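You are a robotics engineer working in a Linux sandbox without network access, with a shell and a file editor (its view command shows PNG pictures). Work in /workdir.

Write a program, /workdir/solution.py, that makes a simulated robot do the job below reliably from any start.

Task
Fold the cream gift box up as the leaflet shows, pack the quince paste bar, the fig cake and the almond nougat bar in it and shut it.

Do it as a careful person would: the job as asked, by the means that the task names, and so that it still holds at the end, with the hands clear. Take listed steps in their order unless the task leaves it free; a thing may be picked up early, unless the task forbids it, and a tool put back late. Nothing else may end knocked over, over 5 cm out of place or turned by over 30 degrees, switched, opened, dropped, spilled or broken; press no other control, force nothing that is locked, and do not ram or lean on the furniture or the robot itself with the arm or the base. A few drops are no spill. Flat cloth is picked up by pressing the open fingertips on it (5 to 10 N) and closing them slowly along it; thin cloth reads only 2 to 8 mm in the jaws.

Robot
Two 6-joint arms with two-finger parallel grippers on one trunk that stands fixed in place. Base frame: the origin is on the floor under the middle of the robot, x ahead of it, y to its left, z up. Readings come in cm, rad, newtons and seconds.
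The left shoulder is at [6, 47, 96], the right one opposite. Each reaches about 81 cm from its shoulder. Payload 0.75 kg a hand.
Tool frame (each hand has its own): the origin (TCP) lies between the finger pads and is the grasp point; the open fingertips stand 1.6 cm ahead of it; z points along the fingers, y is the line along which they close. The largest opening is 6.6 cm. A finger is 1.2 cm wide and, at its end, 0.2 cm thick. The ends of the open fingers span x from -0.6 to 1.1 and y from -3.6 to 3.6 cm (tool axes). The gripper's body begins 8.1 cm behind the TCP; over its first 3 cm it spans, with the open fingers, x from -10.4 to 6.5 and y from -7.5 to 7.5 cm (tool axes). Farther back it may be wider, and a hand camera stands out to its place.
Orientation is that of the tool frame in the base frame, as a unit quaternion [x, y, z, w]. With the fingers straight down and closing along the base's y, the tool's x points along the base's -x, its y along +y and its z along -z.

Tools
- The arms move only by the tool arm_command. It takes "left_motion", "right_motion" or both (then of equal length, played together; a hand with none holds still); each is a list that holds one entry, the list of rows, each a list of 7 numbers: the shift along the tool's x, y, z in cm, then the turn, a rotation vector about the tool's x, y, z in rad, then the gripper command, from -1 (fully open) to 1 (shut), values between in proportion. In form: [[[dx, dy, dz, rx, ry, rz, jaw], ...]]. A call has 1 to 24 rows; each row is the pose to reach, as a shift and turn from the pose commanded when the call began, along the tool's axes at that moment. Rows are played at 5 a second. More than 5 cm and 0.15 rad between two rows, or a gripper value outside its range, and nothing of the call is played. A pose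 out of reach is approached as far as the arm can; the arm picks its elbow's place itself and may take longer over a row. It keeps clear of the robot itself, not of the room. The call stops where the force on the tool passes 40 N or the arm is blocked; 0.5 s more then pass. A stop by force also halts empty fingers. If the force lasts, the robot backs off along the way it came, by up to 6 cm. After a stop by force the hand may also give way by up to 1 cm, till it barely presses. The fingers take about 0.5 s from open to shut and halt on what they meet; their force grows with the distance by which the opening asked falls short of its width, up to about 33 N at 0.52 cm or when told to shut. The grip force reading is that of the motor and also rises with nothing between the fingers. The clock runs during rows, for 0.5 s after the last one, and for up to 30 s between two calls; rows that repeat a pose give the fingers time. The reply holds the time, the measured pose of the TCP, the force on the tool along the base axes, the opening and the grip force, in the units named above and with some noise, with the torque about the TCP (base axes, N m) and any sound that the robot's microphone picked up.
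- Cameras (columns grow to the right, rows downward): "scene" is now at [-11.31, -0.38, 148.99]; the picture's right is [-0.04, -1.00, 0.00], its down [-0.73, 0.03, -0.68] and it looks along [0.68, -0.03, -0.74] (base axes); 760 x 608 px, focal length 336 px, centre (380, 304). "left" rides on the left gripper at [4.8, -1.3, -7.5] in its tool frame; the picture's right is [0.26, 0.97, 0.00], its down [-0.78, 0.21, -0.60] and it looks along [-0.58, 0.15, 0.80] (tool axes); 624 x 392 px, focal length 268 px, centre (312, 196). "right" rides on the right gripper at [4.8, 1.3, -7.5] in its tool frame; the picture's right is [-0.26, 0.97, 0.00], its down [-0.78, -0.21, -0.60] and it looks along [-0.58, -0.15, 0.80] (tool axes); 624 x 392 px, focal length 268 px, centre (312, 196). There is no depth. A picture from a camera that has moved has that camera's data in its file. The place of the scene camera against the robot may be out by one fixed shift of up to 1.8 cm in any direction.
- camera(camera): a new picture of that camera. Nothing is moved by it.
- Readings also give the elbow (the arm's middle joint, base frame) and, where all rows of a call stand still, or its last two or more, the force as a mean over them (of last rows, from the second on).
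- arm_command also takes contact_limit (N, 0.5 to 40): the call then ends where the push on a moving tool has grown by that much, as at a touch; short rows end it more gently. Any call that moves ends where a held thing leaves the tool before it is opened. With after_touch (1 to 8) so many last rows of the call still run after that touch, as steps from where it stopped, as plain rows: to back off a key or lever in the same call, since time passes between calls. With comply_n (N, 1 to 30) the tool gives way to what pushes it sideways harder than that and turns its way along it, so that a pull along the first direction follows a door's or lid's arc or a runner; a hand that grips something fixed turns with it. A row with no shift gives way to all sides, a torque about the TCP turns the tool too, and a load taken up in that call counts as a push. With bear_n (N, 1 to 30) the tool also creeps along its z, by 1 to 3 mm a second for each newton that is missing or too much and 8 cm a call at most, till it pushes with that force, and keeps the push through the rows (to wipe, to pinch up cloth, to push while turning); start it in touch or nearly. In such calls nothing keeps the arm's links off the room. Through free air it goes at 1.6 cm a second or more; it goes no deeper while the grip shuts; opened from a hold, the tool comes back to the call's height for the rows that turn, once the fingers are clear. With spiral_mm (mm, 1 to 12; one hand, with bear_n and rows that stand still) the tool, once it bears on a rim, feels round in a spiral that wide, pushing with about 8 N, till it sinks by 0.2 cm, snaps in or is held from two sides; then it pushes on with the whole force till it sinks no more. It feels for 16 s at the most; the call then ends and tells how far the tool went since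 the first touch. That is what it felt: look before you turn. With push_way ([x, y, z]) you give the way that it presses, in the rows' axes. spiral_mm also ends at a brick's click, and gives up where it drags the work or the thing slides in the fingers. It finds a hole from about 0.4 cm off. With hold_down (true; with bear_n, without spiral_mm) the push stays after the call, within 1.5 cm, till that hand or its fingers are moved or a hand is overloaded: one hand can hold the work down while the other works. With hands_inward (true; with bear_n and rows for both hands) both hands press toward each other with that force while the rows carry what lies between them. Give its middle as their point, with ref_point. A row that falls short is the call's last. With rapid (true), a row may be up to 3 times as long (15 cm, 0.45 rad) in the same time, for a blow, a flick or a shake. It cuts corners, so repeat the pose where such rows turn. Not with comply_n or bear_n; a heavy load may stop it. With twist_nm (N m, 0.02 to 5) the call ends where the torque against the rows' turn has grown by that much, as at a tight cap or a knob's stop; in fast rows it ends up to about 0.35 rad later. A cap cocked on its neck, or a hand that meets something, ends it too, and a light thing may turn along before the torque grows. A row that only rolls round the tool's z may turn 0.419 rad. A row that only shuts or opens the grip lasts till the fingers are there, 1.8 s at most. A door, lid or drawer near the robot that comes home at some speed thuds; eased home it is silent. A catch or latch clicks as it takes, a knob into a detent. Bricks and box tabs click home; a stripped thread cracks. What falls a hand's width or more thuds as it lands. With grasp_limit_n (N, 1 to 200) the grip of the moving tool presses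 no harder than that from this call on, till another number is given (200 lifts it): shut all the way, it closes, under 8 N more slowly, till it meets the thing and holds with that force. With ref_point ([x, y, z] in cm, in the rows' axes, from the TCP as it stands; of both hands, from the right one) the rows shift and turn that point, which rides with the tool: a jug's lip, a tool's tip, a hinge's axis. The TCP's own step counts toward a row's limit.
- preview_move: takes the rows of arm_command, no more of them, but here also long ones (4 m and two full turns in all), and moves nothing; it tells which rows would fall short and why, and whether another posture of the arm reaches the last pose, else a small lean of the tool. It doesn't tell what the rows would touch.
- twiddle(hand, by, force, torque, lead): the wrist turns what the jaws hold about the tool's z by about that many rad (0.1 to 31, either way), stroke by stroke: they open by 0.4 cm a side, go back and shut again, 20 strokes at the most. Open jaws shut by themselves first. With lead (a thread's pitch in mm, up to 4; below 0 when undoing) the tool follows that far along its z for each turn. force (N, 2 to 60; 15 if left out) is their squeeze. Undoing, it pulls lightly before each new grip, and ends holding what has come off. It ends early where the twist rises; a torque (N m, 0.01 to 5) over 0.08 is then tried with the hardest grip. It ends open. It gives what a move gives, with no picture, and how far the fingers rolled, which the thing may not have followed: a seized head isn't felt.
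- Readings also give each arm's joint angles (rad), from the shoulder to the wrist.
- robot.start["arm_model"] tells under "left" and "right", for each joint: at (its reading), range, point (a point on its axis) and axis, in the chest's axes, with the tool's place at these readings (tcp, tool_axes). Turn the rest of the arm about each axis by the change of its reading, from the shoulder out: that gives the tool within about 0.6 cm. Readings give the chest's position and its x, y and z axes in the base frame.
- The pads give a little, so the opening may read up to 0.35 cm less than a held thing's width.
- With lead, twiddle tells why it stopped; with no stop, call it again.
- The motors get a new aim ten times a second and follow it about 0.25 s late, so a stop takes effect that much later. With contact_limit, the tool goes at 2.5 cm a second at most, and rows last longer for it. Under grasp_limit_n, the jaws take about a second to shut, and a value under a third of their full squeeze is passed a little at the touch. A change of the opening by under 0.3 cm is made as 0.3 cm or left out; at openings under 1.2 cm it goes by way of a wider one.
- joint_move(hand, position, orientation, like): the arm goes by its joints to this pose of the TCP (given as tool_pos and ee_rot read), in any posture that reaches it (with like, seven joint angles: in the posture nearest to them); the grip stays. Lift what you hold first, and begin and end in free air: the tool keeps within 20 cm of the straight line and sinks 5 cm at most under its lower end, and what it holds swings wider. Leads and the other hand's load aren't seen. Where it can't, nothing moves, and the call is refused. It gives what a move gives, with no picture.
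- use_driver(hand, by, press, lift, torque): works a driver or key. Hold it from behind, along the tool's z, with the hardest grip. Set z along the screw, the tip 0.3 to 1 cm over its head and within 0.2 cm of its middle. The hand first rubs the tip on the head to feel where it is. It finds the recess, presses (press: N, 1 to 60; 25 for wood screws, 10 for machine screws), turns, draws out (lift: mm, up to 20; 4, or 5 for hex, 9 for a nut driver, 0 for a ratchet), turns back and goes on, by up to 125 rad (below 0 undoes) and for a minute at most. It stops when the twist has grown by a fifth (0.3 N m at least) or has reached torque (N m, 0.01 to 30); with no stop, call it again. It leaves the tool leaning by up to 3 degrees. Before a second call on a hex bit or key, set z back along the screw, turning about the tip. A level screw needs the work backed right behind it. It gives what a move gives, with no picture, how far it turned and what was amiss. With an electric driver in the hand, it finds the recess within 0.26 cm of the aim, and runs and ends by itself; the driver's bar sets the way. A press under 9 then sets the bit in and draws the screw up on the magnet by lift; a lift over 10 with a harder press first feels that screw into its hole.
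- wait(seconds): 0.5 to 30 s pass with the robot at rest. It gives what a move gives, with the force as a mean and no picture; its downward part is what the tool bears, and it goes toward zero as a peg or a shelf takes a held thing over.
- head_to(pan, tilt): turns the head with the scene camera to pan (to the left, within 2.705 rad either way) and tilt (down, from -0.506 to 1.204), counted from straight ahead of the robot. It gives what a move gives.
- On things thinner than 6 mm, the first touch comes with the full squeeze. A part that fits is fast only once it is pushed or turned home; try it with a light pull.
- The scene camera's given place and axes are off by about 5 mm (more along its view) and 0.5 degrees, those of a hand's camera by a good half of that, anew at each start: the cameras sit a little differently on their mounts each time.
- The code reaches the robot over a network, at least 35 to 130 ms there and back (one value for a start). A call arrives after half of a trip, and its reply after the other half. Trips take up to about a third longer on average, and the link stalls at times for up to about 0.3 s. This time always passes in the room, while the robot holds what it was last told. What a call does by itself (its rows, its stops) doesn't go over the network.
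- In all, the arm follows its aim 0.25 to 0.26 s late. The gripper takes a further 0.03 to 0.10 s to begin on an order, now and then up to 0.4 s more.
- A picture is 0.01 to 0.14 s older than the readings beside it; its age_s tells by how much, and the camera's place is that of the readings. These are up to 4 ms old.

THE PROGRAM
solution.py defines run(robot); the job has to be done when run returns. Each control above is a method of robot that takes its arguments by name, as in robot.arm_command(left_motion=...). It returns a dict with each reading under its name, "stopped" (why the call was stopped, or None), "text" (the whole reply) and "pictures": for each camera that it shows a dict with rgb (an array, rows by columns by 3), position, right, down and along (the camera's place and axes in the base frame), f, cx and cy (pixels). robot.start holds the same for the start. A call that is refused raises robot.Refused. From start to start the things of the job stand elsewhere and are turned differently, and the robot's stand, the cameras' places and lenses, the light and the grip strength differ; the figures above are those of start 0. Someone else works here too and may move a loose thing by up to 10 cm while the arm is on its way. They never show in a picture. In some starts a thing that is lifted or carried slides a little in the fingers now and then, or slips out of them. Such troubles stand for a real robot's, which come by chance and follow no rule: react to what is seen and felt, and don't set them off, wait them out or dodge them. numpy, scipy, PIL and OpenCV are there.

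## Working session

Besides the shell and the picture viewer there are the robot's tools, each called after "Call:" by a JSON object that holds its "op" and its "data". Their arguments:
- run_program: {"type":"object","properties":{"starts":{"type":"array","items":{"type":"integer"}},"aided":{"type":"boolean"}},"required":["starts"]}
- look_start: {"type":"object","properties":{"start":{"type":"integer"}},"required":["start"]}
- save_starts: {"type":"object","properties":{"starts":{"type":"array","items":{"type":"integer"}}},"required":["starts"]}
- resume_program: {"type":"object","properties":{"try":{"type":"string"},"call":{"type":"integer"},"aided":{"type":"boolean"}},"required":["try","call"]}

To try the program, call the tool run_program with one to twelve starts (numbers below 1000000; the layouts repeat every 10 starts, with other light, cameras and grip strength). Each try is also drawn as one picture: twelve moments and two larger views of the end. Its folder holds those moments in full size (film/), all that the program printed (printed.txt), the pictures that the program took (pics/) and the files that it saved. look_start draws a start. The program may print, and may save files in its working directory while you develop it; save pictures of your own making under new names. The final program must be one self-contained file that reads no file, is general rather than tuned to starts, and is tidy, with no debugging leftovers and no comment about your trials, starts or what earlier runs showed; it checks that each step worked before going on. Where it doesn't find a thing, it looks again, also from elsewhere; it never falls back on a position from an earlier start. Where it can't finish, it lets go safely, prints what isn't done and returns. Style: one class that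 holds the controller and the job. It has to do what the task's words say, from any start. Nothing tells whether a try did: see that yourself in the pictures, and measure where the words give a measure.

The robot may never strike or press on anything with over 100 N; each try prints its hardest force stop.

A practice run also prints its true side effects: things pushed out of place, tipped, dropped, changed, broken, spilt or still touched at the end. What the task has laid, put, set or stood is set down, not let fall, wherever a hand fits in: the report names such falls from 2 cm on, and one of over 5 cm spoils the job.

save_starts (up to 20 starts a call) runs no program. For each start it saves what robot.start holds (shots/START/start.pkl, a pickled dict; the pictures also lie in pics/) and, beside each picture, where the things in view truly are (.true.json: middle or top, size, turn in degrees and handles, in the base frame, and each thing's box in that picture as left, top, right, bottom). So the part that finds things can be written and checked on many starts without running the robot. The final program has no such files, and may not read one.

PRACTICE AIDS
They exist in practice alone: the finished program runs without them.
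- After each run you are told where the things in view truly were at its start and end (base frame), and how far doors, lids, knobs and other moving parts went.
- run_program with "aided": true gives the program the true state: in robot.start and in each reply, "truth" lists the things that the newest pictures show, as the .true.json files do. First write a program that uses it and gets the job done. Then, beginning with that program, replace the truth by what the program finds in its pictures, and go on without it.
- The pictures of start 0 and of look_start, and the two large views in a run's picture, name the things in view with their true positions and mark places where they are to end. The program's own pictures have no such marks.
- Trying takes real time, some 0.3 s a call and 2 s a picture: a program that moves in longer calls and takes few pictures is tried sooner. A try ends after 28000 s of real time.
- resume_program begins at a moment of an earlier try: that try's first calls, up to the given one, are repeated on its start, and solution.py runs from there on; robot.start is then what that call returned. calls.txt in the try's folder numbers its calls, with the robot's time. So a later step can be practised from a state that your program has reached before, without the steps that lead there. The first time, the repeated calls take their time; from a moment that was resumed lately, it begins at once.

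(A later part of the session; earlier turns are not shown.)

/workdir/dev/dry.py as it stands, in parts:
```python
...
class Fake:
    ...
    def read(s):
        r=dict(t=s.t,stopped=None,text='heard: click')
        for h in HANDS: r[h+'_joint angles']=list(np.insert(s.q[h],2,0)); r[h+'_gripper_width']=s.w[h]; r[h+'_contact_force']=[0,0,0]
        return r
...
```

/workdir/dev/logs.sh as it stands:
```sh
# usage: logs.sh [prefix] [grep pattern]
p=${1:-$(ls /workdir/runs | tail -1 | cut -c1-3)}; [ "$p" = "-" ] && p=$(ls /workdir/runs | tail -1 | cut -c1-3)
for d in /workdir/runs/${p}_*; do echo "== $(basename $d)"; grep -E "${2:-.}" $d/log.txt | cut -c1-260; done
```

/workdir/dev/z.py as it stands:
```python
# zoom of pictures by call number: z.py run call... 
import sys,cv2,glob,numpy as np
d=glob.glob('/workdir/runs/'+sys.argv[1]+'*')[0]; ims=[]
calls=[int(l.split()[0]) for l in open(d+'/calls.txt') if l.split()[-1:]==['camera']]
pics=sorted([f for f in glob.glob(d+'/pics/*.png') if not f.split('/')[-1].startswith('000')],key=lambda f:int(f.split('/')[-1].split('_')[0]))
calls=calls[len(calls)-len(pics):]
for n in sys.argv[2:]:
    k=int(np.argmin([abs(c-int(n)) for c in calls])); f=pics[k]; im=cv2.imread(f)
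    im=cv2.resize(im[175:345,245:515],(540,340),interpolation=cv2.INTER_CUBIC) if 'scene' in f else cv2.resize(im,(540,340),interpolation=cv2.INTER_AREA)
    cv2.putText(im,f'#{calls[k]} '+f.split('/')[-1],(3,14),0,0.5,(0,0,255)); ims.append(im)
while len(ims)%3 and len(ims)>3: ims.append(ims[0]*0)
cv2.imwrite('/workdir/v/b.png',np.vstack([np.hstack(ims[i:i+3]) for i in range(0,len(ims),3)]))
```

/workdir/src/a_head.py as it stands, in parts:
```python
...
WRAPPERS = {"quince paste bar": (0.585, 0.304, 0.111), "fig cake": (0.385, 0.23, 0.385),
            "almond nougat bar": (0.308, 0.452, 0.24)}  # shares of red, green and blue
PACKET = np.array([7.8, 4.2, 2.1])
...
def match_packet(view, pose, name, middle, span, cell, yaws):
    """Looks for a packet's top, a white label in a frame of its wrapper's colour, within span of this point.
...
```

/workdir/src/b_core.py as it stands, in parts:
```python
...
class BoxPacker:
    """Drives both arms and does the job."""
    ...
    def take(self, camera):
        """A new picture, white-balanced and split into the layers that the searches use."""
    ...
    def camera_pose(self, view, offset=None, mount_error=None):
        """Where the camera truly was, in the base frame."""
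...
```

Call:
{"op": "run_program", "data": {"starts": [10,13,16,17,18,19], "aided": true}}

```text
start 10: the program ran to its end; ended at 957 s after 626 calls; force stops 0; side effects: none; picture: runs/076_start10/film.png
truly, at the start (base frame, cm): cream gift box middle [48.4, -1.8, 74.1], turned 120.0 degrees; quince paste bar middle [40.0, 30.3, 75.0], turned 85.0 degrees; cream gift box inside top [48.1, -2.0, 74.3], turned 120.0 degrees; fig cake middle [51.2, 41.6, 75.0], turned -37.0 degrees; almond nougat bar middle [66.9, -39.6, 75.0], turned 100.0 degrees; cream gift box lid middle [34.1, -10.3, 74.1], turned to -0.0 degrees (shut 90.0, open 0.0); cream gift box back wall middle [41.2, -6.1, 74.1], turned to -0.0 degrees (shut 90.0, open 0.0); cream gift box right lid wing middle [28.3, -0.7, 74.1], turned to 0.0 degrees (shut 90.0, open 0.0); cream gift box tuck flap middle [27.3, -14.2, 74.1], turned to -0.0 degrees (shut 90.0, open 0.0); cream gift box right back ear middle [35.0, 4.8, 74.1], turned to 0.0 degrees (shut 90.0, open 0.0); cream gift box left lid wing middle [39.6, -19.9, 74.1], turned to 0.0 degrees (shut 90.0, open 0.0); cream gift box left back ear middle [47.6, -16.8, 74.1], turned to 0.0 degrees (shut 90.0, open 0.0); cream gift box right outer wall middle [41.9, 9.4, 74.1], turned to 0.0 degrees (shut 90.0, open 0.0); cream gift box right inner wall middle [38.9, 14.5, 74.1], turned to 0.0 degrees (shut 90.0, open 0.0); cream gift box right wall top middle [40.3, 11.9, 74.1], turned to 0.0 degrees (shut 90.0, open 0.0); cream gift box left outer wall middle [55.0, -13.1, 74.1], turned to -0.0 degrees (shut 90.0, open 0.0)
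truly, at the end (base frame, cm): cream gift box left wall top middle [36.8, 11.2, 79.5], turned to 80.5 degrees (shut 90.0, open 0.0); cream gift box left outer wall middle [36.8, 11.5, 76.8], turned to 89.5 degrees (shut 90.0, open 0.0); cream gift box left inner wall middle [36.8, 10.8, 77.0], turned to 98.6 degrees (shut 90.0, open 0.0); cream gift box right wall top middle [38.1, -8.8, 79.5], turned to 82.2 degrees (shut 90.0, open 0.0); cream gift box right outer wall middle [38.1, -9.2, 76.8], turned to 89.5 degrees (shut 90.0, open 0.0); cream gift box right inner wall middle [38.1, -8.5, 76.9], turned to 97.0 degrees (shut 90.0, open 0.0)
truly, parts that move: cream gift box lid turns from 90 (shut) to 0 (open) degrees: -0 at the start, -0.4 to 91.2 on the way, 91.2 at the end; cream gift box back wall turns from 90 (shut) to 0 (open) degrees: -0 at the start, -0 to 91.5 on the way, 91.1 at the end; cream gift box right lid wing turns from 90 (shut) to 0 (open) degrees: 0 at the start, -4.5 to 172 on the way, 100.4 at the end; cream gift box tuck flap turns from 90 (shut) to 0 (open) degrees: -0 at the start, -1.5 to 120.1 on the way, 88.3 at the end; cream gift box right back ear turns from 90 (shut) to 0 (open) degrees: 0 at the start, -13.5 to 152.4 on the way, 89.5 at the end; cream gift box left lid wing turns from 90 (shut) to 0 (open) degrees: 0 at the start, 0 to 172 on the way, 103.3 at the end; cream gift box left back ear turns from 90 (shut) to 0 (open) degrees: 0 at the start, -3.7 to 151.6 on the way, 89.5 at the end; cream gift box right outer wall turns from 90 (shut) to 0 (open) degrees: 0 at the start, -1.4 to 90.5 on the way, 89.5 at the end

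start 13: the program ran to its end; ended at 929 s after 675 calls; force stops 1, the hardest at 40 N; side effects: none; picture: runs/076_start13/film.png
truly, at the start (base frame, cm): cream gift box middle [30.9, 16.6, 74.1], turned -117.0 degrees; quince paste bar middle [55.2, 33.1, 75.0], turned -3.0 degrees; cream gift box inside top [31.3, 16.5, 74.3], turned -117.0 degrees; fig cake middle [33.7, 40.4, 75.0], turned 36.0 degrees; almond nougat bar middle [23.1, -28.1, 75.0], turned 67.0 degrees; cream gift box right outer wall middle [25.0, 5.0, 74.1], turned to -0.0 degrees (shut 90.0, open 0.0); cream gift box right back ear middle [32.6, 1.7, 74.1], turned to 0.0 degrees (shut 90.0, open 0.0); cream gift box right wall top middle [23.7, 2.4, 74.1], turned to 0.0 degrees (shut 90.0, open 0.0); cream gift box right inner wall middle [22.4, -0.2, 74.1], turned to 0.0 degrees (shut 90.0, open 0.0); cream gift box right lid wing middle [40.9, -0.9, 74.1], turned to 0.0 degrees (shut 90.0, open 0.0); cream gift box back wall middle [38.4, 12.8, 74.1], turned to -0.0 degrees (shut 90.0, open 0.0); cream gift box front wall middle [23.4, 20.4, 74.1], turned to 0.0 degrees (shut 90.0, open 0.0); cream gift box lid middle [45.8, 9.1, 74.1], turned to -0.0 degrees (shut 90.0, open 0.0); cream gift box left inner wall middle [39.4, 33.5, 74.1], turned to 0.0 degrees (shut 90.0, open 0.0); cream gift box left wall top middle [38.1, 30.9, 74.1], turned to 0.0 degrees (shut 90.0, open 0.0); cream gift box left outer wall middle [36.8, 28.2, 74.1], turned to -0.0 degrees (shut 90.0, open 0.0)
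truly, at the end (base frame, cm): cream gift box left wall top middle [35.6, 11.7, 79.5], turned to 80.2 degrees (shut 90.0, open 0.0); cream gift box left outer wall middle [35.6, 12.0, 76.8], turned to 89.6 degrees (shut 90.0, open 0.0); cream gift box left inner wall middle [35.7, 11.3, 77.0], turned to 98.9 degrees (shut 90.0, open 0.0); cream gift box right wall top middle [37.6, -8.3, 79.5], turned to 81.0 degrees (shut 90.0, open 0.0); cream gift box right outer wall middle [37.6, -8.6, 76.8], turned to 89.5 degrees (shut 90.0, open 0.0); cream gift box right inner wall middle [37.5, -7.9, 77.0], turned to 98.1 degrees (shut 90.0, open 0.0)
truly, parts that move: cream gift box right outer wall turns from 90 (shut) to 0 (open) degrees: -0 at the start, -0.1 to 90.6 on the way, 89.5 at the end; cream gift box right back ear turns from 90 (shut) to 0 (open) degrees: 0 at the start, -12.7 to 155.2 on the way, 89.5 at the end; cream gift box right wall top turns from 90 (shut) to 0 (open) degrees: 0 at the start, -0.1 to 98.5 on the way, 81 at the end; cream gift box right inner wall turns from 90 (shut) to 0 (open) degrees: 0 at the start, 0 to 110.5 on the way, 98.1 at the end; cream gift box right lid wing turns from 90 (shut) to 0 (open) degrees: 0 at the start, -10.9 to 172 on the way, 100.8 at the end; cream gift box back wall turns from 90 (shut) to 0 (open) degrees: -0 at the start, -0 to 91.5 on the way, 91.4 at the end; cream gift box front wall turns from 90 (shut) to 0 (open) degrees: 0 at the start, 0 to 137.5 on the way, 89 at the end; cream gift box lid turns from 90 (shut) to 0 (open) degrees: -0 at the start, -1.2 to 91 on the way, 90.9 at the end

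start 16: the program ran to its end; ended at 867 s after 616 calls; force stops 0; side effects: none; picture: runs/076_start16/film.png
truly, at the start (base frame, cm): cream gift box middle [31.7, 9.9, 74.1], turned -87.0 degrees; quince paste bar middle [37.3, 34.9, 75.0], turned -173.0 degrees; cream gift box inside top [32.1, 9.9, 74.3], turned -87.0 degrees; fig cake middle [52.8, 33.3, 75.0], turned 13.0 degrees; almond nougat bar middle [44.0, -31.8, 75.0], turned -18.0 degrees; cream gift box right inner wall middle [32.6, -9.0, 74.1], turned to 0.0 degrees (shut 90.0, open 0.0); cream gift box right wall top middle [32.4, -6.1, 74.1], turned to 0.0 degrees (shut 90.0, open 0.0); cream gift box right outer wall middle [32.3, -3.1, 74.1], turned to -0.0 degrees (shut 90.0, open 0.0); cream gift box right back ear middle [40.5, -2.2, 74.1], turned to 0.0 degrees (shut 90.0, open 0.0); cream gift box right front ear middle [24.0, -3.0, 74.1], turned to -0.0 degrees (shut 90.0, open 0.0); cream gift box right lid wing middle [49.0, -0.4, 74.1], turned to 0.0 degrees (shut 90.0, open 0.0); cream gift box left inner wall middle [30.8, 28.8, 74.1], turned to 0.0 degrees (shut 90.0, open 0.0); cream gift box left wall top middle [30.9, 25.8, 74.1], turned to 0.0 degrees (shut 90.0, open 0.0); cream gift box back wall middle [40.1, 10.3, 74.1], turned to -0.0 degrees (shut 90.0, open 0.0); cream gift box left back ear middle [39.3, 22.8, 74.1], turned to 0.0 degrees (shut 90.0, open 0.0); cream gift box left outer wall middle [31.0, 22.9, 74.1], turned to -0.0 degrees (shut 90.0, open 0.0)
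truly, at the end (base frame, cm): cream gift box left wall top middle [35.9, 11.1, 79.5], turned to 80.4 degrees (shut 90.0, open 0.0); cream gift box right wall top middle [36.8, -8.9, 79.5], turned to 81.6 degrees (shut 90.0, open 0.0); cream gift box left outer wall middle [35.8, 11.5, 76.8], turned to 89.6 degrees (shut 90.0, open 0.0); cream gift box left inner wall middle [35.9, 10.8, 77.0], turned to 98.7 degrees (shut 90.0, open 0.0); cream gift box right outer wall middle [36.8, -9.2, 76.8], turned to 89.5 degrees (shut 90.0, open 0.0); cream gift box right inner wall middle [36.8, -8.5, 76.9], turned to 97.6 degrees (shut 90.0, open 0.0)
truly, parts that move: cream gift box right inner wall turns from 90 (shut) to 0 (open) degrees: 0 at the start, -0.1 to 111.3 on the way, 97.6 at the end; cream gift box right wall top turns from 90 (shut) to 0 (open) degrees: 0 at the start, 0 to 98.5 on the way, 81.6 at the end; cream gift box right outer wall turns from 90 (shut) to 0 (open) degrees: -0 at the start, -0.1 to 90.5 on the way, 89.5 at the end; cream gift box right back ear turns from 90 (shut) to 0 (open) degrees: 0 at the start, -12.8 to 158.2 on the way, 89.5 at the end; cream gift box right front ear turns from 90 (shut) to 0 (open) degrees: -0 at the start, -4 to 157.1 on the way, 89.5 at the end; cream gift box right lid wing turns from 90 (shut) to 0 (open) degrees: 0 at the start, -11.3 to 172 on the way, 100.8 at the end; cream gift box left inner wall turns from 90 (shut) to 0 (open) degrees: 0 at the start, 0 to 111.4 on the way, 98.7 at the end; cream gift box left wall top turns from 90 (shut) to 0 (open) degrees: 0 at the start, -0.1 to 99.3 on the way, 80.4 at the end

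start 17: the program ran to its end; ended at 889 s after 653 calls; force stops 0; side effects: none; picture: runs/076_start17/film.png
truly, at the start (base frame, cm): cream gift box middle [37.3, -10.1, 74.1], turned -60.0 degrees; quince paste bar middle [36.7, 33.9, 75.0], turned -105.0 degrees; cream gift box inside top [37.7, -9.9, 74.3], turned -60.0 degrees; fig cake middle [46.9, 31.6, 75.0], turned 27.0 degrees; almond nougat bar middle [30.0, -37.4, 75.0], turned -171.0 degrees; cream gift box left inner wall middle [27.8, 6.3, 74.1], turned to 0.0 degrees (shut 90.0, open 0.0); cream gift box left wall top middle [29.3, 3.8, 74.1], turned to 0.0 degrees (shut 90.0, open 0.0); cream gift box left back ear middle [38.2, 4.9, 74.1], turned to 0.0 degrees (shut 90.0, open 0.0); cream gift box front wall middle [30.1, -14.3, 74.1], turned to 0.0 degrees (shut 90.0, open 0.0); cream gift box left outer wall middle [30.8, 1.2, 74.1], turned to -0.0 degrees (shut 90.0, open 0.0); cream gift box left lid wing middle [46.2, 8.0, 74.1], turned to 0.0 degrees (shut 90.0, open 0.0); cream gift box back wall middle [44.6, -5.8, 74.1], turned to -0.0 degrees (shut 90.0, open 0.0); cream gift box left front ear middle [23.9, -3.4, 74.1], turned to -0.0 degrees (shut 90.0, open 0.0); cream gift box right front ear middle [36.4, -25.0, 74.1], turned to -0.0 degrees (shut 90.0, open 0.0); cream gift box right outer wall middle [43.8, -21.3, 74.1], turned to -0.0 degrees (shut 90.0, open 0.0); cream gift box right wall top middle [45.3, -23.9, 74.1], turned to 0.0 degrees (shut 90.0, open 0.0)
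truly, at the end (base frame, cm): cream gift box middle [37.2, 1.2, 74.1], turned -91.0 degrees; quince paste bar middle [37.6, 1.2, 75.3], turned -180.0 degrees; cream gift box inside top [37.6, 1.2, 74.3], turned -91.0 degrees; fig cake middle [37.7, 6.5, 75.3], turned 0.0 degrees; almond nougat bar middle [35.6, -46.1, 75.0], turned 131.0 degrees; cream gift box left lid wing middle [42.5, 12.2, 85.2], turned to 16.4 degrees (shut 90.0, open 0.0); cream gift box right lid wing middle [43.1, -10.0, 85.2], turned to -7.0 degrees (shut 90.0, open 0.0); cream gift box left wall top middle [37.3, 11.2, 79.5], turned to 80.3 degrees (shut 90.0, open 0.0); cream gift box right wall top middle [37.1, -8.9, 79.5], turned to 80.2 degrees (shut 90.0, open 0.0); cream gift box left outer wall middle [37.3, 11.5, 76.8], turned to 89.6 degrees (shut 90.0, open 0.0); cream gift box left inner wall middle [37.3, 10.8, 77.0], turned to 98.8 degrees (shut 90.0, open 0.0); cream gift box right outer wall middle [37.1, -9.2, 76.8], turned to 89.6 degrees (shut 90.0, open 0.0); cream gift box right inner wall middle [37.1, -8.5, 77.0], turned to 98.9 degrees (shut 90.0, open 0.0); cream gift box tuck flap middle [43.0, 1.1, 92.9], turned to 0.0 degrees (shut 90.0, open 0.0); cream gift box lid middle [43.0, 1.1, 85.0], turned to -0.3 degrees (shut 90.0, open 0.0); cream gift box front wall middle [31.5, 1.2, 76.8], turned to 90.4 degrees (shut 90.0, open 0.0)
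truly, parts that move: cream gift box left inner wall turns from 90 (shut) to 0 (open) degrees: 0 at the start, 0 to 110.7 on the way, 98.8 at the end; cream gift box left wall top turns from 90 (shut) to 0 (open) degrees: 0 at the start, 0 to 99.1 on the way, 80.3 at the end; cream gift box left back ear turns from 90 (shut) to 0 (open) degrees: 0 at the start, -3.3 to 154.2 on the way, 89.5 at the end; cream gift box front wall turns from 90 (shut) to 0 (open) degrees: 0 at the start, 0 to 137.3 on the way, 90.4 at the end; cream gift box left outer wall turns from 90 (shut) to 0 (open) degrees: -0 at the start, -0 to 90.6 on the way, 89.6 at the end; cream gift box left lid wing turns from 90 (shut) to 0 (open) degrees: 0 at the start, 0 to 33.7 on the way, 16.4 at the end; cream gift box back wall turns from 90 (shut) to 0 (open) degrees: -0 at the start, -0 to 91.5 on the way, 90 at the end; cream gift box left front ear turns from 90 (shut) to 0 (open) degrees: -0 at the start, -2.6 to 153.1 on the way, 89.5 at the end

start 18: the program ran to its end; ended at 928 s after 599 calls; force stops 0; side effects: none; picture: runs/076_start18/film.png
truly, at the start (base frame, cm): cream gift box middle [35.8, -1.9, 74.1], turned -126.0 degrees; quince paste bar middle [28.2, 29.0, 75.0], turned -36.0 degrees; cream gift box inside top [36.2, -2.1, 74.3], turned -126.0 degrees; fig cake middle [62.7, 31.8, 75.0], turned -33.0 degrees; almond nougat bar middle [37.6, -28.0, 75.0], turned 18.0 degrees; cream gift box left front ear middle [36.4, 13.1, 74.1], turned to -0.0 degrees (shut 90.0, open 0.0); cream gift box left inner wall middle [46.9, 13.5, 74.1], turned to 0.0 degrees (shut 90.0, open 0.0); cream gift box left wall top middle [45.2, 11.1,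 74.1], turned to 0.0 degrees (shut 90.0, open 0.0); cream gift box left outer wall middle [43.4, 8.7, 74.1], turned to -0.0 degrees (shut 90.0, open 0.0); cream gift box front wall middle [29.0, 3.0, 74.1], turned to 0.0 degrees (shut 90.0, open 0.0); cream gift box right outer wall middle [28.3, -12.4, 74.1], turned to -0.0 degrees (shut 90.0, open 0.0); cream gift box right front ear middle [21.8, -7.2, 74.1], turned to -0.0 degrees (shut 90.0, open 0.0); cream gift box left back ear middle [49.9, 3.4, 74.1], turned to 0.0 degrees (shut 90.0, open 0.0); cream gift box right wall top middle [26.5, -14.9, 74.1], turned to 0.0 degrees (shut 90.0, open 0.0); cream gift box right inner wall middle [24.8, -17.2, 74.1], turned to 0.0 degrees (shut 90.0, open 0.0); cream gift box right back ear middle [35.2, -16.9, 74.1], turned to 0.0 degrees (shut 90.0, open 0.0)
truly, at the end (base frame, cm): cream gift box left wall top middle [35.5, 11.0, 79.5], turned to 80.1 degrees (shut 90.0, open 0.0); cream gift box left outer wall middle [35.5, 11.4, 76.8], turned to 89.6 degrees (shut 90.0, open 0.0); cream gift box left inner wall middle [35.5, 10.7, 77.0], turned to 99.0 degrees (shut 90.0, open 0.0); cream gift box right wall top middle [37.3, -8.9, 79.5], turned to 80.8 degrees (shut 90.0, open 0.0); cream gift box right outer wall middle [37.3, -9.3, 76.8], turned to 89.5 degrees (shut 90.0, open 0.0); cream gift box right inner wall middle [37.2, -8.5, 77.0], turned to 98.3 degrees (shut 90.0, open 0.0)
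truly, parts that move: cream gift box left front ear turns from 90 (shut) to 0 (open) degrees: -0 at the start, -2.7 to 147.4 on the way, 89.5 at the end; cream gift box left inner wall turns from 90 (shut) to 0 (open) degrees: 0 at the start, 0 to 111.3 on the way, 99 at the end; cream gift box left wall top turns from 90 (shut) to 0 (open) degrees: 0 at the start, 0 to 98.1 on the way, 80.1 at the end; cream gift box left outer wall turns from 90 (shut) to 0 (open) degrees: -0 at the start, -0 to 90.6 on the way, 89.6 at the end; cream gift box front wall turns from 90 (shut) to 0 (open) degrees: 0 at the start, 0 to 137.4 on the way, 89.1 at the end; cream gift box right outer wall turns from 90 (shut) to 0 (open) degrees: -0 at the start, -0 to 90.5 on the way, 89.5 at the end; cream gift box right front ear turns from 90 (shut) to 0 (open) degrees: -0 at the start, -2.3 to 153.7 on the way, 89.5 at the end; cream gift box left back ear turns from 90 (shut) to 0 (open) degrees: 0 at the start, -4.9 to 153.4 on the way, 89.5 at the end

start 19: the program ran to its end; ended at 801 s after 560 calls; force stops 6, the hardest at 48 N; side effects: none; picture: runs/076_start19/film.png
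truly, at the start (base frame, cm): cream gift box middle [32.5, 8.6, 74.1], turned -163.0 degrees; quince paste bar middle [30.5, 33.7, 75.0], turned -9.0 degrees; cream gift box inside top [32.6, 8.2, 74.3], turned -163.0 degrees; fig cake middle [51.5, 35.0, 75.0], turned -149.0 degrees; almond nougat bar middle [42.2, -29.0, 75.0], turned 20.0 degrees; cream gift box right back ear middle [23.0, -3.0, 74.1], turned to 0.0 degrees (shut 90.0, open 0.0); cream gift box back wall middle [35.0, 0.6, 74.1], turned to -0.0 degrees (shut 90.0, open 0.0); cream gift box right lid wing middle [26.9, -10.7, 74.1], turned to 0.0 degrees (shut 90.0, open 0.0); cream gift box lid middle [37.5, -7.3, 74.1], turned to -0.0 degrees (shut 90.0, open 0.0); cream gift box right outer wall middle [20.1, 4.7, 74.1], turned to -0.0 degrees (shut 90.0, open 0.0); cream gift box tuck flap middle [39.8, -14.8, 74.1], turned to -0.0 degrees (shut 90.0, open 0.0); cream gift box left front ear middle [41.9, 20.3, 74.1], turned to -0.0 degrees (shut 90.0, open 0.0); cream gift box left lid wing middle [48.1, -4.1, 74.1], turned to 0.0 degrees (shut 90.0, open 0.0); cream gift box left back ear middle [46.9, 4.5, 74.1], turned to 0.0 degrees (shut 90.0, open 0.0); cream gift box front wall middle [30.0, 16.6, 74.1], turned to 0.0 degrees (shut 90.0, open 0.0); cream gift box left outer wall middle [44.9, 12.5, 74.1], turned to -0.0 degrees (shut 90.0, open 0.0)
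truly, at the end (base frame, cm): cream gift box middle [38.0, 4.6, 74.1], turned -95.0 degrees; quince paste bar middle [34.5, 45.8, 75.0], turned 49.0 degrees; cream gift box inside top [38.4, 4.6, 74.3], turned -95.0 degrees; fig cake middle [51.3, 45.4, 75.0], turned -130.0 degrees; almond nougat bar middle [41.2, -46.1, 75.0], turned -50.0 degrees; cream gift box left inner wall middle [39.1, 16.5, 80.3], turned to 68.9 degrees (shut 90.0, open 0.0); cream gift box left wall top middle [39.3, 18.5, 78.4], turned to 26.7 degrees (shut 90.0, open 0.0); cream gift box left front ear middle [34.7, 15.5, 77.3], turned to 78.3 degrees (shut 90.0, open 0.0); cream gift box left lid wing middle [47.6, 14.8, 84.8], turned to 12.3 degrees (shut 90.0, open 0.0); cream gift box left outer wall middle [39.1, 16.7, 76.1], turned to 48.2 degrees (shut 90.0, open 0.0); cream gift box left back ear middle [43.1, 14.6, 77.3], turned to 79.1 degrees (shut 90.0, open 0.0); cream gift box right inner wall middle [36.2, -14.2, 74.2], turned to 0.9 degrees (shut 90.0, open 0.0); cream gift box right lid wing middle [46.1, -7.3, 84.7], turned to -4.4 degrees (shut 90.0, open 0.0); cream gift box right wall top middle [36.5, -11.3, 74.2], turned to 0.7 degrees (shut 90.0, open 0.0); cream gift box right front ear middle [32.4, -6.2, 77.2], turned to 59.1 degrees (shut 90.0, open 0.0); cream gift box right back ear middle [41.5, -7.2, 77.2], turned to 55.3 degrees (shut 90.0, open 0.0)
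truly, parts that move: cream gift box right back ear turns from 90 (shut) to 0 (open) degrees: 0 at the start, -12.9 to 154.6 on the way, 55.3 at the end; cream gift box back wall turns from 90 (shut) to 0 (open) degrees: -0 at the start, -0 to 91.6 on the way, 71.7 at the end; cream gift box right lid wing turns from 90 (shut) to 0 (open) degrees: 0 at the start, -11.1 to 0.2 on the way, -4.4 at the end; cream gift box lid turns from 90 (shut) to 0 (open) degrees: -0 at the start, -0 to 15.9 on the way, 2.2 at the end; cream gift box right outer wall turns from 90 (shut) to 0 (open) degrees: -0 at the start, -0.1 to 3.6 on the way, 0.1 at the end; cream gift box tuck flap turns from 90 (shut) to 0 (open) degrees: -0 at the start, -0.1 to -0 on the way, 0 at the end; cream gift box left front ear turns from 90 (shut) to 0 (open) degrees: -0 at the start, -2.7 to 154 on the way, 78.3 at the end; cream gift box left lid wing turns from 90 (shut) to 0 (open) degrees: 0 at the start, 0 to 38.6 on the way, 12.3 at the end
```

```bash
cd /workdir && sh dev/logs.sh - 'PRINT|FAILED|Failure|MOVED|END|MARK.*failed|TEXT' | cut -c1-170 | grep -v "click"; for s in 10 13 16 17 18 19; do echo == $s; grep -E " (level|touch f|drawn|pressed|top \[|nipped|down R|up R)" runs/076_start$s/log.txt | sed 's/box \[[^]]*\]//' | cut -c1-125 | head -10; done
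```

```text
== 076_start10
#626 957s    END lid:? tuck:? Lwing:103 Rwing:100 box [37.5, 1.2, 74.1] -86.0 F [2 6 1] [-1  6  2]
== 076_start13
   #23 TEXT ['stopped in row 12 (left hand): the held thing left the tool; the commanded pose is now the measured one']
   #320 TEXT ['stopped in row 8 (left hand): the force on the tool passed its limit at 40 N (the readings are from after the stop); the commanded pose is now the measured
#463 658s PRINT packing: the fig cake cannot be found
#483 675s MARK packing_failed
#501 688s PRINT packing: the fig cake cannot be found
#521 705s MARK packing_failed+
#675 928s    END lid:? tuck:? Lwing:103 Rwing:101 box [36.6, 1.7, 74.1] -84.0 F [2 4 0] [-1  5  1]
== 076_start16
#616 866s    END lid:? tuck:? Lwing:103 Rwing:101 box [36.3, 1.1, 74.1] -87.0 F [1 6 1] [-1  5  1]
== 076_start17
#478 704s PRINT laying the quince paste bar aside: the quince paste bar is out of reach
#492 719s PRINT laying the quince paste bar aside: the quince paste bar is out of reach
#506 734s PRINT laying the quince paste bar aside: the quince paste bar is out of reach
#520 748s PRINT laying the quince paste bar aside: the quince paste bar is out of reach
#534 763s PRINT laying the quince paste bar aside: the quince paste bar is out of reach
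#548 778s PRINT laying the quince paste bar aside: the quince paste bar is out of reach
#562 792s PRINT laying the quince paste bar aside: the quince paste bar is out of reach
#576 807s PRINT laying the quince paste bar aside: the quince paste bar is out of reach
#590 822s PRINT laying the quince paste bar aside: the quince paste bar is out of reach
#604 836s PRINT laying the quince paste bar aside: the quince paste bar is out of reach
#618 851s PRINT laying the quince paste bar aside: the quince paste bar is out of reach
#632 865s PRINT laying the quince paste bar aside: the quince paste bar is out of reach
#634 872s PRINT packing: the packets could not be laid out of the way
#653 888s FAILED ine 1576, in on_box
    raise Failure(" and ".join(f"the {name}" for name in WRAPPERS if name not in found) + " cannot be found")
<run_path>.Failure: the quince paste bar cannot be found
== 076_start18
   #325 TEXT ['stopped in row 2 (left hand): the held thing left the tool; the commanded pose is now the measured one']
#599 928s    END lid:? tuck:? Lwing:103 Rwing:102 box [36.4, 1.1, 74.1] -85.0 F [2 5 0] [-1  5  1]
== 076_start19
#360 522s MARK latching_left_side_failed
   #395 TEXT ['stopped in row 2 (left hand): the force on the tool passed its limit at 40 N (the readings are from after the stop); the commanded pose is now the measured
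   #396 TEXT ['stopped in row 4 (left hand): the force on the tool passed its limit at 47 N (the readings are from after the stop); the commanded pose is now the measured
#431 622s MARK latching_left_side_failed+
#468 675s PRINT latching the left side: the left side has not rolled over its ears
#475 684s MARK latching_left_side_failed++
   #516 TEXT ['stopped in row 13 (left hand): the force on the tool passed its limit at 40 N (the readings are from after the stop); the commanded pose is now the measure
   #520 TEXT ['stopped in row 11 (left hand): the force on the tool passed its limit at 40 N (the readings are from after the stop); the commanded pose is now the measure
   #522 TEXT ['stopped in row 14 (left hand): the force on the tool passed its limit at 41 N (the readings are from after the stop); the commanded pose is now the measure
   #523 TEXT ['stopped in row 3 (left hand): the force on the tool passed its limit at 48 N (the readings are from after the stop); the commanded pose is now the measured
#560 800s MARK latching_left_side_failed+++
#560 800s FAILED  File "solution.py", line 1588, in fold_up
    raise Failure(f"{goal} did not work")
<run_path>.Failure: latching the left side did not work
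== 10
#334 530s    level [-9.85 -1.36  4.72] 0.22 Louter:90 Ltop:51 Linner:20 front:91 back:~62  -90.0 F [ 0  0 12] [ 0 -1 11]
#343 542s    touch front:~77 back:~63 Rfe:77 Rbe:77  -90.0 F [ 1  0 11] [ 2 -3 11]
#345 544s    drawn front:80 back:~64 Rfe:77 Rbe:86  -90.0 F [ 0  0 10] [ 4 -2 14]
#347 546s    pressed front:~82 back:~78 Rfe:82 Rbe:89  -90.0 F [0 0 6] [ 5 -4 20]
#349 550s    top [-9.56 -1.51  2.68] Louter:88 Ltop:98 Linner:39 front:91 back:~83  -90.0 F [ 1  0 22] [ 5 -5 18]
#387 602s    nipped 0.20 Router:8 Rtop:15 Rinner:9 Rfe:60 Rbe:72 front:89 back:~86  -91.0 F [ 2  0 15] [-5  4 -2]
#393 614s    down Router:9 Rtop:14 Rinner:10 Rfe:127 Rbe:146 front:91 back:89  -91.0 F [-2  0 21] [-3  3 -1]
#395 618s    up Router:82 Rtop:10 Rinner:5 Rfe:127 Rbe:147 front:91 back:89  -91.0 F [ 0  2 25] [13 -5  3]
#436 670s    level [10.3  -1.44  4.02] 0.89 Router:82 Rtop:88 Rinner:9 front:90 back:~85  -90.0 F [2 0 9] [ 0 -1  7]
#438 673s    top [ 9.76 -1.47  2.97] Router:87 Rtop:90 Rinner:36 front:90 back:~85  -90.0 F [3 1 8] [ 1 -3 26]
== 13
#306 452s    level [-9.95 -1.2   4.68] 0.27 Louter:90 Ltop:53 Linner:14 front:92 back:~63  -91.0 F [ 0 -2 14] [-1  0 11]
#315 463s    touch front:~76 back:~64 Rfe:77 Rbe:80  -91.0 F [ 0 -2 13] [ 2 -3 10]
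#317 465s    drawn front:81 back:66 Rfe:77 Rbe:90  -91.0 F [ 0  0 12] [ 2 -2 15]
#319 467s    pressed front:81 back:~80 Rfe:78 Rbe:94  -91.0 F [0 1 6] [ 1 -3 17]
#321 469s    top [-9.87 -1.23  3.56] Louter:86 Ltop:82 Linner:9 front:82 back:~88  -91.0 F [3 1 2] [ 1 -3  1]
#364 526s    nipped 0.17 Router:9 Rtop:17 Rinner:7 Rfe:61 Rbe:67 front:88 back:88  -90.0 F [-1 -2 19] [-5  5 -3]
#370 538s    down Router:11 Rtop:15 Rinner:7 Rfe:163 Rbe:135 front:91 back:91  -92.0 F [-6 -2 28] [-1  3  0]
#372 542s    up Router:81 Rtop:13 Rinner:5 Rfe:163 Rbe:136 front:91 back:91  -92.0 F [-9 -2 31] [15 -5  2]
#401 578s    level [10.33 -1.44  4.08] 0.83 Router:84 Rtop:79 Rinner:10 front:91 back:~85  -89.0 F [ 0  0 15] [ 0 -1  6]
#403 581s    top [ 9.96 -1.41  2.95] Router:86 Rtop:84 Rinner:37 front:92 back:~85  -89.0 F [ 0  0 14] [ 1 -2 25]
== 16
#308 442s    level [-10.08  -1.26   4.61] 0.29 Louter:90 Ltop:53 Linner:13 front:91 back:~62  -91.0 F [ 0 -3 13] [-1  1 13]
#317 454s    touch front:~79 back:~62 Rfe:80 Rbe:82  -90.0 F [ 0 -1 12] [ 3 -5 13]
#319 455s    drawn front:~78 back:66 Rfe:80 Rbe:87  -90.0 F [ 0 -1 13] [ 4 -3 16]
#321 457s    pressed front:~80 back:~79 Rfe:82 Rbe:94  -90.0 F [0 0 6] [ 4 -8 23]
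#323 461s    top [-9.78 -1.28  2.75] Louter:88 Ltop:99 Linner:32 front:~86 back:~86  -90.0 F [ 0  0 26] [ 3 -5 19]
#361 511s    nipped 0.17 Router:8 Rtop:15 Rinner:9 Rfe:63 Rbe:75 front:89 back:90  -90.0 F [-5 -3 21] [-6  6 -3]
#367 523s    down Router:9 Rtop:13 Rinner:10 Rfe:141 Rbe:150 front:91 back:87  -90.0 F [ 7  6 23] [-3  2  0]
#369 527s    up Router:79 Rtop:11 Rinner:6 Rfe:139 Rbe:150 front:91 back:87  -90.0 F [-4  3 24] [16 -7  2]
#410 576s    level [10.27 -1.56  4.18] 0.74 Router:85 Rtop:75 Rinner:10 front:91 back:~84  -90.0 F [ 0  1 20] [0 0 6]
#412 578s    top [ 9.84 -1.52  2.55] Router:88 Rtop:98 Rinner:36 front:91 back:~84  -90.0 F [ 0  2 19] [ 0 -1 21]
== 17
#296 450s    level [-9.93 -1.51  4.54] 0.35 Louter:90 Ltop:54 Linner:12 front:92 back:~64  -90.0 F [ 0 -1 10] [ 2 -1 16]
#305 462s    touch front:~79 back:~64 Rfe:80 Rbe:77  -90.0 F [ 0 -1 11] [ 2 -1 14]
#307 464s    drawn front:~78 back:~70 Rfe:94 Rbe:93  -90.0 F [ 0  0 10] [ 2  0 19]
#309 466s    pressed front:~84 back:~83 Rfe:94 Rbe:95  -90.0 F [0 0 8] [ 5 -7 22]
#311 470s    top [-9.72 -1.51  2.71] Louter:88 Ltop:99 Linner:26 front:~87 back:~85  -90.0 F [ 1  0 24] [ 8 -9 22]
#349 523s    nipped 0.20 Router:9 Rtop:13 Rinner:9 Rfe:63 Rbe:69 front:88 back:~85  -90.0 F [-1  0 16] [-7  5 -4]
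#355 535s    down Router:10 Rtop:11 Rinner:10 Rfe:162 Rbe:136 front:91 back:91  -92.0 F [ 0  1 25] [-3  3  0]
#357 539s    up Router:82 Rtop:8 Rinner:6 Rfe:162 Rbe:136 front:91 back:91  -92.0 F [-10  -3  27] [15 -4  3]
#386 577s    level [10.21 -1.35  4.23] 0.66 Router:85 Rtop:76 Rinner:10 front:91 back:~85  -89.0 F [ 4  2 15] [0 1 6]
#388 580s    top [ 9.96 -1.41  2.68] Router:85 Rtop:81 Rinner:46 front:91 back:~85  -89.0 F [ 3  2 13] [ 0  0 23]
== 18
#305 481s    level [-9.7  -1.54  4.74] 0.38 Louter:90 Ltop:53 Linner:17 front:91 back:~64  -91.0 F [ 0 -1 12] [-2  1  9]
#314 493s    touch front:~74 back:66 Rfe:79 Rbe:80  -91.0 F [ 0 -1 11] [ 2 -4 12]
#316 495s    drawn front:78 back:66 Rfe:79 Rbe:90  -91.0 F [ 0 -2 10] [ 3 -2 13]
#318 497s    pressed front:~78 back:84 Rfe:80 Rbe:93  -91.0 F [0 0 6] [ 5 -6 20]
#320 501s    top [-9.56 -1.66  2.75] Louter:88 Ltop:98 Linner:42 front:~83 back:~85  -90.0 F [ 0 -1 24] [ 5 -7 19]
#358 555s    nipped 0.17 Router:10 Rtop:14 Rinner:8 Rfe:62 Rbe:72 front:88 back:~86  -91.0 F [-2 -2 16] [-7  6 -4]
#364 568s    down Router:12 Rtop:13 Rinner:8 Rfe:152 Rbe:144 front:91 back:91  -92.0 F [ 4  3 24] [-3  2  0]
#366 572s    up Router:83 Rtop:11 Rinner:5 Rfe:151 Rbe:145 front:90 back:91  -92.0 F [-9 -2 29] [14 -5  3]
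#409 630s    level [10.02 -1.51  4.39] 0.48 Router:87 Rtop:72 Rinner:10 front:90 back:~86  -90.0 F [ 1  0 16] [-2  1  6]
#411 632s    top [ 9.93 -1.6   2.47] Router:88 Rtop:98 Rinner:35 front:90 back:~86  -90.0 F [ 2  0 15] [ 0  0 20]
== 19
#304 446s    level [-9.65 -1.45  4.64] 0.44 Louter:90 Ltop:52 Linner:15 front:91 back:~61  -91.0 F [ 1 -1 11] [-1  0 10]
#313 457s    touch front:~75 back:~63 Rfe:77 Rbe:78  -91.0 F [ 0 -1 11] [ 1 -1  9]
#315 460s    drawn front:~75 back:64 Rfe:77 Rbe:84  -91.0 F [ 0 -1 11] [ 4 -3 13]
#317 461s    pressed front:~73 back:~77 Rfe:77 Rbe:90  -91.0 F [0 0 6] [ 2 -4 18]
#319 465s    top [-9.46 -1.41  3.09] Louter:90 Ltop:64 Linner:58 front:~77 back:~84  -90.0 F [ 0  0 27] [ 5 -7 15]
#375 546s    level [-9.83 -1.27  4.33] 0.88 Louter:72 Ltop:39 Linner:67 front:91 back:69  -90.0 F [0 0 6] [ 1 -1 11]
#384 557s    touch front:~69 back:~68 Rfe:59 Rbe:76  -90.0 F [-1  0  5] [ 2 -3 11]
#386 559s    drawn front:~69 back:~78 Rfe:59 Rbe:93  -90.0 F [-1  0  5] [ 3 -7 11]
#388 561s    pressed front:~70 back:~84 Rfe:59 Rbe:90  -89.0 F [0 0 4] [ 6 -8 17]
#390 564s    top [-9.43 -1.47  3.6 ] Louter:78 Ltop:19 Linner:93 front:~72 back:~84  -89.0 F [-2 -3 29] [  6 -10  14]
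```

```bash
cd /workdir && awk '/MARK latching_right_side$/{f=1} f{print; if(++n>22)exit}' runs/076_start17/log.txt | cut -c1-170; echo; awk '/MARK latching_right_side$/{f=1} f{print; if(++n>20)exit}' runs/076_start13/log.txt | cut -c1-170
```

```text
#411 610s MARK latching_right_side
#418 621s    see fig left err [ 0.  -0.5] -1.5
#420 625s pick fig True width 4.12 grip 4.1
#428 640s carry fig True [46.8 46.3 49.5] -> [37.29  5.61] tilt 0 slant 15 lift 2.5 true [37.7, 6.3, 75.3] 1.0 0
#432 649s    see fig scene None [37.7, 6.3, 75.3]
#434 651s    see fig scene None [37.7, 6.3, 75.3]
#435 651s    see fig left None [37.7, 6.3, 75.3]
#436 651s    see fig right None [37.7, 6.3, 75.3]
#438 654s    see fig scene None [37.7, 6.3, 75.3]
#439 654s    see fig left None [37.7, 6.3, 75.3]
#440 654s    see fig right None [37.7, 6.3, 75.3]
#442 657s    see fig scene None [37.7, 6.3, 75.3]
#443 657s    see fig left None [37.7, 6.3, 75.3]
#444 657s    see fig right None [37.7, 6.3, 75.3]
#446 660s    see fig scene None [37.7, 6.3, 75.3]
#447 660s    see fig left None [37.7, 6.3, 75.3]
#453 667s    see qui left err [-0.1 -0.2] 0.0
#455 671s pick qui True width 4.12 grip 4.0
#463 687s carry qui True [35.8 46.  58.5] -> [37.11  0.73] tilt 0 slant 15 lift 2.5 true [37.6, 1.2, 75.3] -180.0 0
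#467 696s    see qui scene None [37.6, 1.2, 75.3]
#467 696s    see fig scene None [37.7, 6.5, 75.3]
#469 698s    see qui scene None [37.6, 1.2, 75.3]
#469 698s    see fig scene None [37.7, 6.5, 75.3]

#426 609s MARK latching_right_side
#433 620s    see fig left err [ 0.8 -0.1] -1.5
#435 624s pick fig True width 4.15 grip 3.1
#443 639s carry fig True [35.4 45.7 49.5] -> [37.93  5.36] tilt 0 slant 15 lift 2.5 true [37.0, 5.9, 75.3] 0.0 0
#447 648s    see fig scene None [37.0, 5.9, 75.3]
#449 650s    see fig scene None [37.0, 5.9, 75.3]
#450 650s    see fig left None [37.0, 5.9, 75.3]
#451 650s    see fig right None [37.0, 5.9, 75.3]
#453 653s    see fig scene None [37.0, 5.9, 75.3]
#454 653s    see fig left None [37.0, 5.9, 75.3]
#455 653s    see fig right None [37.0, 5.9, 75.3]
#457 655s    see fig scene None [37.0, 5.9, 75.3]
#458 655s    see fig left None [37.0, 5.9, 75.3]
#459 655s    see fig right None [37.0, 5.9, 75.3]
#461 658s    see fig scene None [37.0, 5.9, 75.3]
#462 658s    see fig left None [37.0, 5.9, 75.3]
#463 658s    see fig right None [37.0, 5.9, 75.3]
#463 658s PRINT packing: the fig cake cannot be found
#466 665s    see fig scene None [37.0, 5.9, 75.3]
#468 667s    see fig scene None [37.0, 5.9, 75.3]
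#469 667s    see fig left None [37.0, 5.9, 75.3]
```

```bash
cd /workdir && python3 dev/z.py 076_start17 467 472 473 && cp v/b.png v/b1.png && python3 dev/z.py 076_start13 447 453 454 && python3 -c "
import cv2,numpy as np
cv2.imwrite('v/b.png',np.vstack([cv2.imread('v/b1.png'),cv2.imread('v/b.png')]))"; for s in 10 16 18; do grep -c "None" runs/076_start$s/log.txt; done; grep -E "see qui" runs/076_start17/log.txt | sed -n 3,14p | cut -c1-80
```

```text
0
12
0
#467 696s    see qui scene None [37.6, 1.2, 75.3]
#469 698s    see qui scene None [37.6, 1.2, 75.3]
#470 698s    see qui left None [37.6, 1.2, 75.3]
#471 698s    see qui right None [37.6, 1.2, 75.3]
#473 702s    see qui scene None [37.6, 1.2, 75.3]
#474 702s    see qui left None [37.6, 1.2, 75.3]
#475 702s    see qui right None [37.6, 1.2, 75.3]
#477 704s    see qui scene None [37.6, 1.2, 75.3]
#481 711s    see qui scene None [37.6, 1.2, 75.3]
#483 713s    see qui scene None [37.6, 1.2, 75.3]
#484 713s    see qui left None [37.6, 1.2, 75.3]
#485 713s    see qui right None [37.6, 1.2, 75.3]
```

View /workdir/v/b.png

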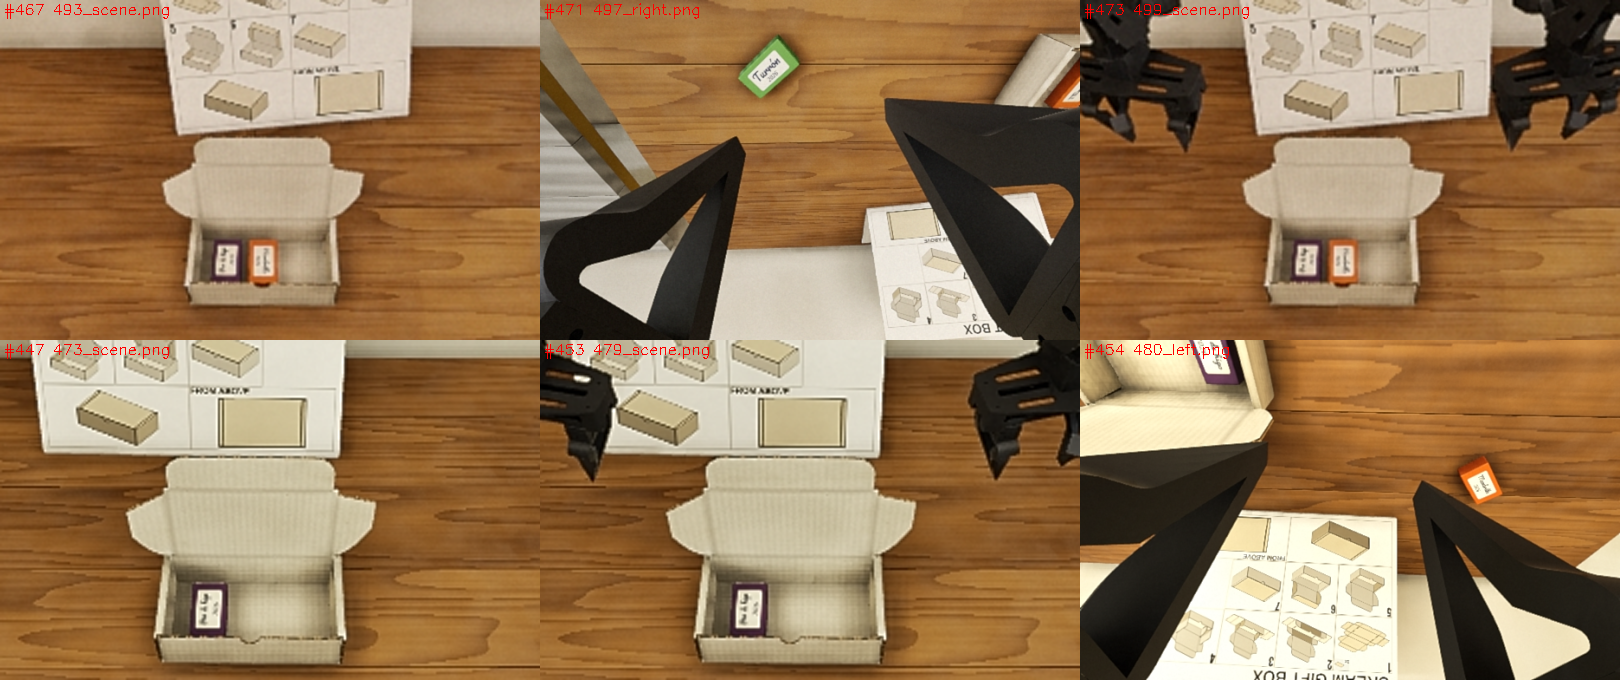

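```bash
cd /workdir && cat runs/076_start17/pics/493_scene.json | cut -c1-400; cat > dev/pk.py <<'EOF'
# offline packet scores: pk.py run call...
import sys,glob,json,pickle
exec(''.join(open(p).read() for p in sorted(glob.glob('/workdir/src/[a-f]_*.py'))))
def load(run,state):
    d=glob.glob('/workdir/runs/'+run+'*')[0]; n,st=pickle.load(open(f'{d}/state_{state}.pkl','rb')); b=BoxPacker.__new__(BoxPacker); b.__dict__.update(st)
    calls=[int(l.split()[0]) for l in open(d+'/calls.txt') if l.split()[-1:]==['camera']]
    pics=sorted([f for f in glob.glob(d+'/pics/*.png') if not f.split('/')[-1].startswith('000')],key=lambda f:int(f.split('/')[-1].split('_')[0]))
    return b,n,dict(zip(calls[len(calls)-len(pics):],pics))
def view_of(b,f):
    j=json.load(open(f[:-3]+'json')); cam=f.split('_')[-1][:-4]; j['rgb']=cv2.imread(f)[...,::-1]
    class R:
        def camera(s,camera): return {'pictures':{cam:j}}
    b.robot=R(); b.joints=lambda h:np.zeros(6); v=b.take(cam)
    pose=b.camera_pose(v) if cam=='scene' else (np.array(j['position']),np.column_stack([j[k] for k in('right','down','along')]))
    return v,pose
def score(b,v,pose,name):
    top=b.origin[2]+PACKET[2]; s0,p=match_packet(v,pose,name,np.array([42,0,top]),58,0.5,range(0,180,15))
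    if p is None: return 0,0,np.zeros(3)
    s,p=match_packet(v,pose,name,np.array([*p[:2],top]),1.0,0.1,p[2]+np.arange(-15,16,1.5)); return s0,s,p
if __name__=='__main__':
    b,n,P=load(sys.argv[1],'latching_right_side')
    for c in sys.argv[2:]:
        f=P[min(P,key=lambda k:abs(k-int(c)))]; v,pose=view_of(b,f)
        print(c,f.split('/')[-1],*[f'| {nm[:3]} %.2f %.2f {np.round(p,1)}'%(s0,s) for nm in WRAPPERS for s0,s,p in [score(b,v,pose,nm)]])
EOF
python3 dev/pk.py 076_start17 432 447 448 467 470 471 474 475 477 478; python3 dev/pk.py 076_start13 447 454 560 ; grep -E "carry" runs/076_start1[068]/log.txt | tail -12 | cut -c1-60
```

```text
{"position": [-12.18, 0.0, 147.88], "right": [0.0001, -1.0, 0.0], "down": [-0.8134, -0.0001, -0.5818], "along": [0.5818, 0.0, -0.8134], "f": 293.3, "cx": 380.0, "cy": 304.0, "age_s": 0.117}
432 458_scene.png | qui 0.94 0.97 [35.8 46.  58.5] | fig 0.64 0.69 [ 34.6 -46.7 130.5] | alm 1.10 1.20 [ 34.4 -46.6 129. ]
447 473_left.png | qui 1.35 1.54 [35.5 46.7 52.5] | fig 0.63 0.74 [35.5 46.8 52.5] | alm 0.63 0.74 [35.5 46.8 52.5]
448 474_right.png | qui 0.66 0.73 [ 38.3 -45.3 132. ] | fig 0.81 0.88 [39.3  8.9 15. ] | alm 1.37 1.54 [ 38.2 -45.2 132. ]
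467 493_scene.png | qui 0.64 0.69 [ 34.5 -46.7 130.5] | fig 0.67 0.70 [37.5  6.  -1.5] | alm 1.11 1.21 [ 34.4 -46.6 129. ]
470 496_left.png | qui 0.65 0.66 [ 82.7  23.1 120. ] | fig 0.88 0.93 [37.8  6.8 -1.5] | alm 0.52 0.53 [37.9  6.8 -1.5]
471 497_right.png | qui 0.69 0.73 [ 37.6 -47.1 132. ] | fig 0.69 0.73 [ 37.6 -47.1 132. ] | alm 1.48 1.55 [ 37.6 -47.2 132. ]
474 500_left.png | qui 0.69 0.72 [ 84.2  21.3 111. ] | fig 0.69 0.70 [39.3  7.9 93. ] | alm 0.46 0.48 [ 90.3 -45.8  43.5]
475 501_right.png | qui 0.62 0.73 [39.1  1.5  4.5] | fig 0.72 0.87 [39.1  6.8  1.5] | alm 0.47 0.49 [98.4 57.6 49.5]
477 503_scene.png | qui 0.66 0.68 [83.3 22.   3. ] | fig 0.67 0.70 [37.5  6.  -1.5] | alm 1.09 1.18 [ 34.4 -46.6 129. ]
478 504_left.png | qui 0.80 0.88 [85.8 15.9 96. ] | fig 0.44 0.46 [80.  18.9  6. ] | alm 0.44 0.46 [80.  18.9  6. ]
447 473_scene.png | qui 0.92 0.99 [56.5 42.8 40.5] | fig 0.69 0.80 [37.8  5.6 -1.5] | alm 1.37 1.52 [ 33.5 -46.1 129. ]
454 480_left.png | qui 1.28 1.47 [55.4 43.8 37.5] | fig 0.64 0.76 [55.4 43.8 39. ] | alm 0.64 0.76 [55.4 43.8 39. ]
560 581_right.png | qui 0.64 0.68 [ 33.1 -46.  129. ] | fig 0.62 0.69 [ 33.1 -46.1 127.5] | alm 1.34 1.53 [ 33.1 -46.1 127.5]
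runs/076_start16/log.txt:#29 35s carry qui True [37.2 35.1  
runs/076_start16/log.txt:#44 56s carry fig True [52.5 33.3 1
runs/076_start16/log.txt:#59 76s carry alm True [ 44.3 -31.7
runs/076_start16/log.txt:#452 635s carry qui True [36.7 46.3
runs/076_start16/log.txt:#471 669s carry fig True [51.7 45.9
runs/076_start16/log.txt:#506 713s carry alm True [ 44.2 -46
runs/076_start18/log.txt:#29 38s carry qui True [ 28.6  29.3
runs/076_start18/log.txt:#45 67s carry fig True [ 63.  32. 1
runs/076_start18/log.txt:#60 90s carry alm True [ 37.7 -27.9
runs/076_start18/log.txt:#451 695s carry qui True [34.  46.3
runs/076_start18/log.txt:#470 731s carry fig True [55.6 45.8
runs/076_start18/log.txt:#489 767s carry alm True [ 38.  -45
```

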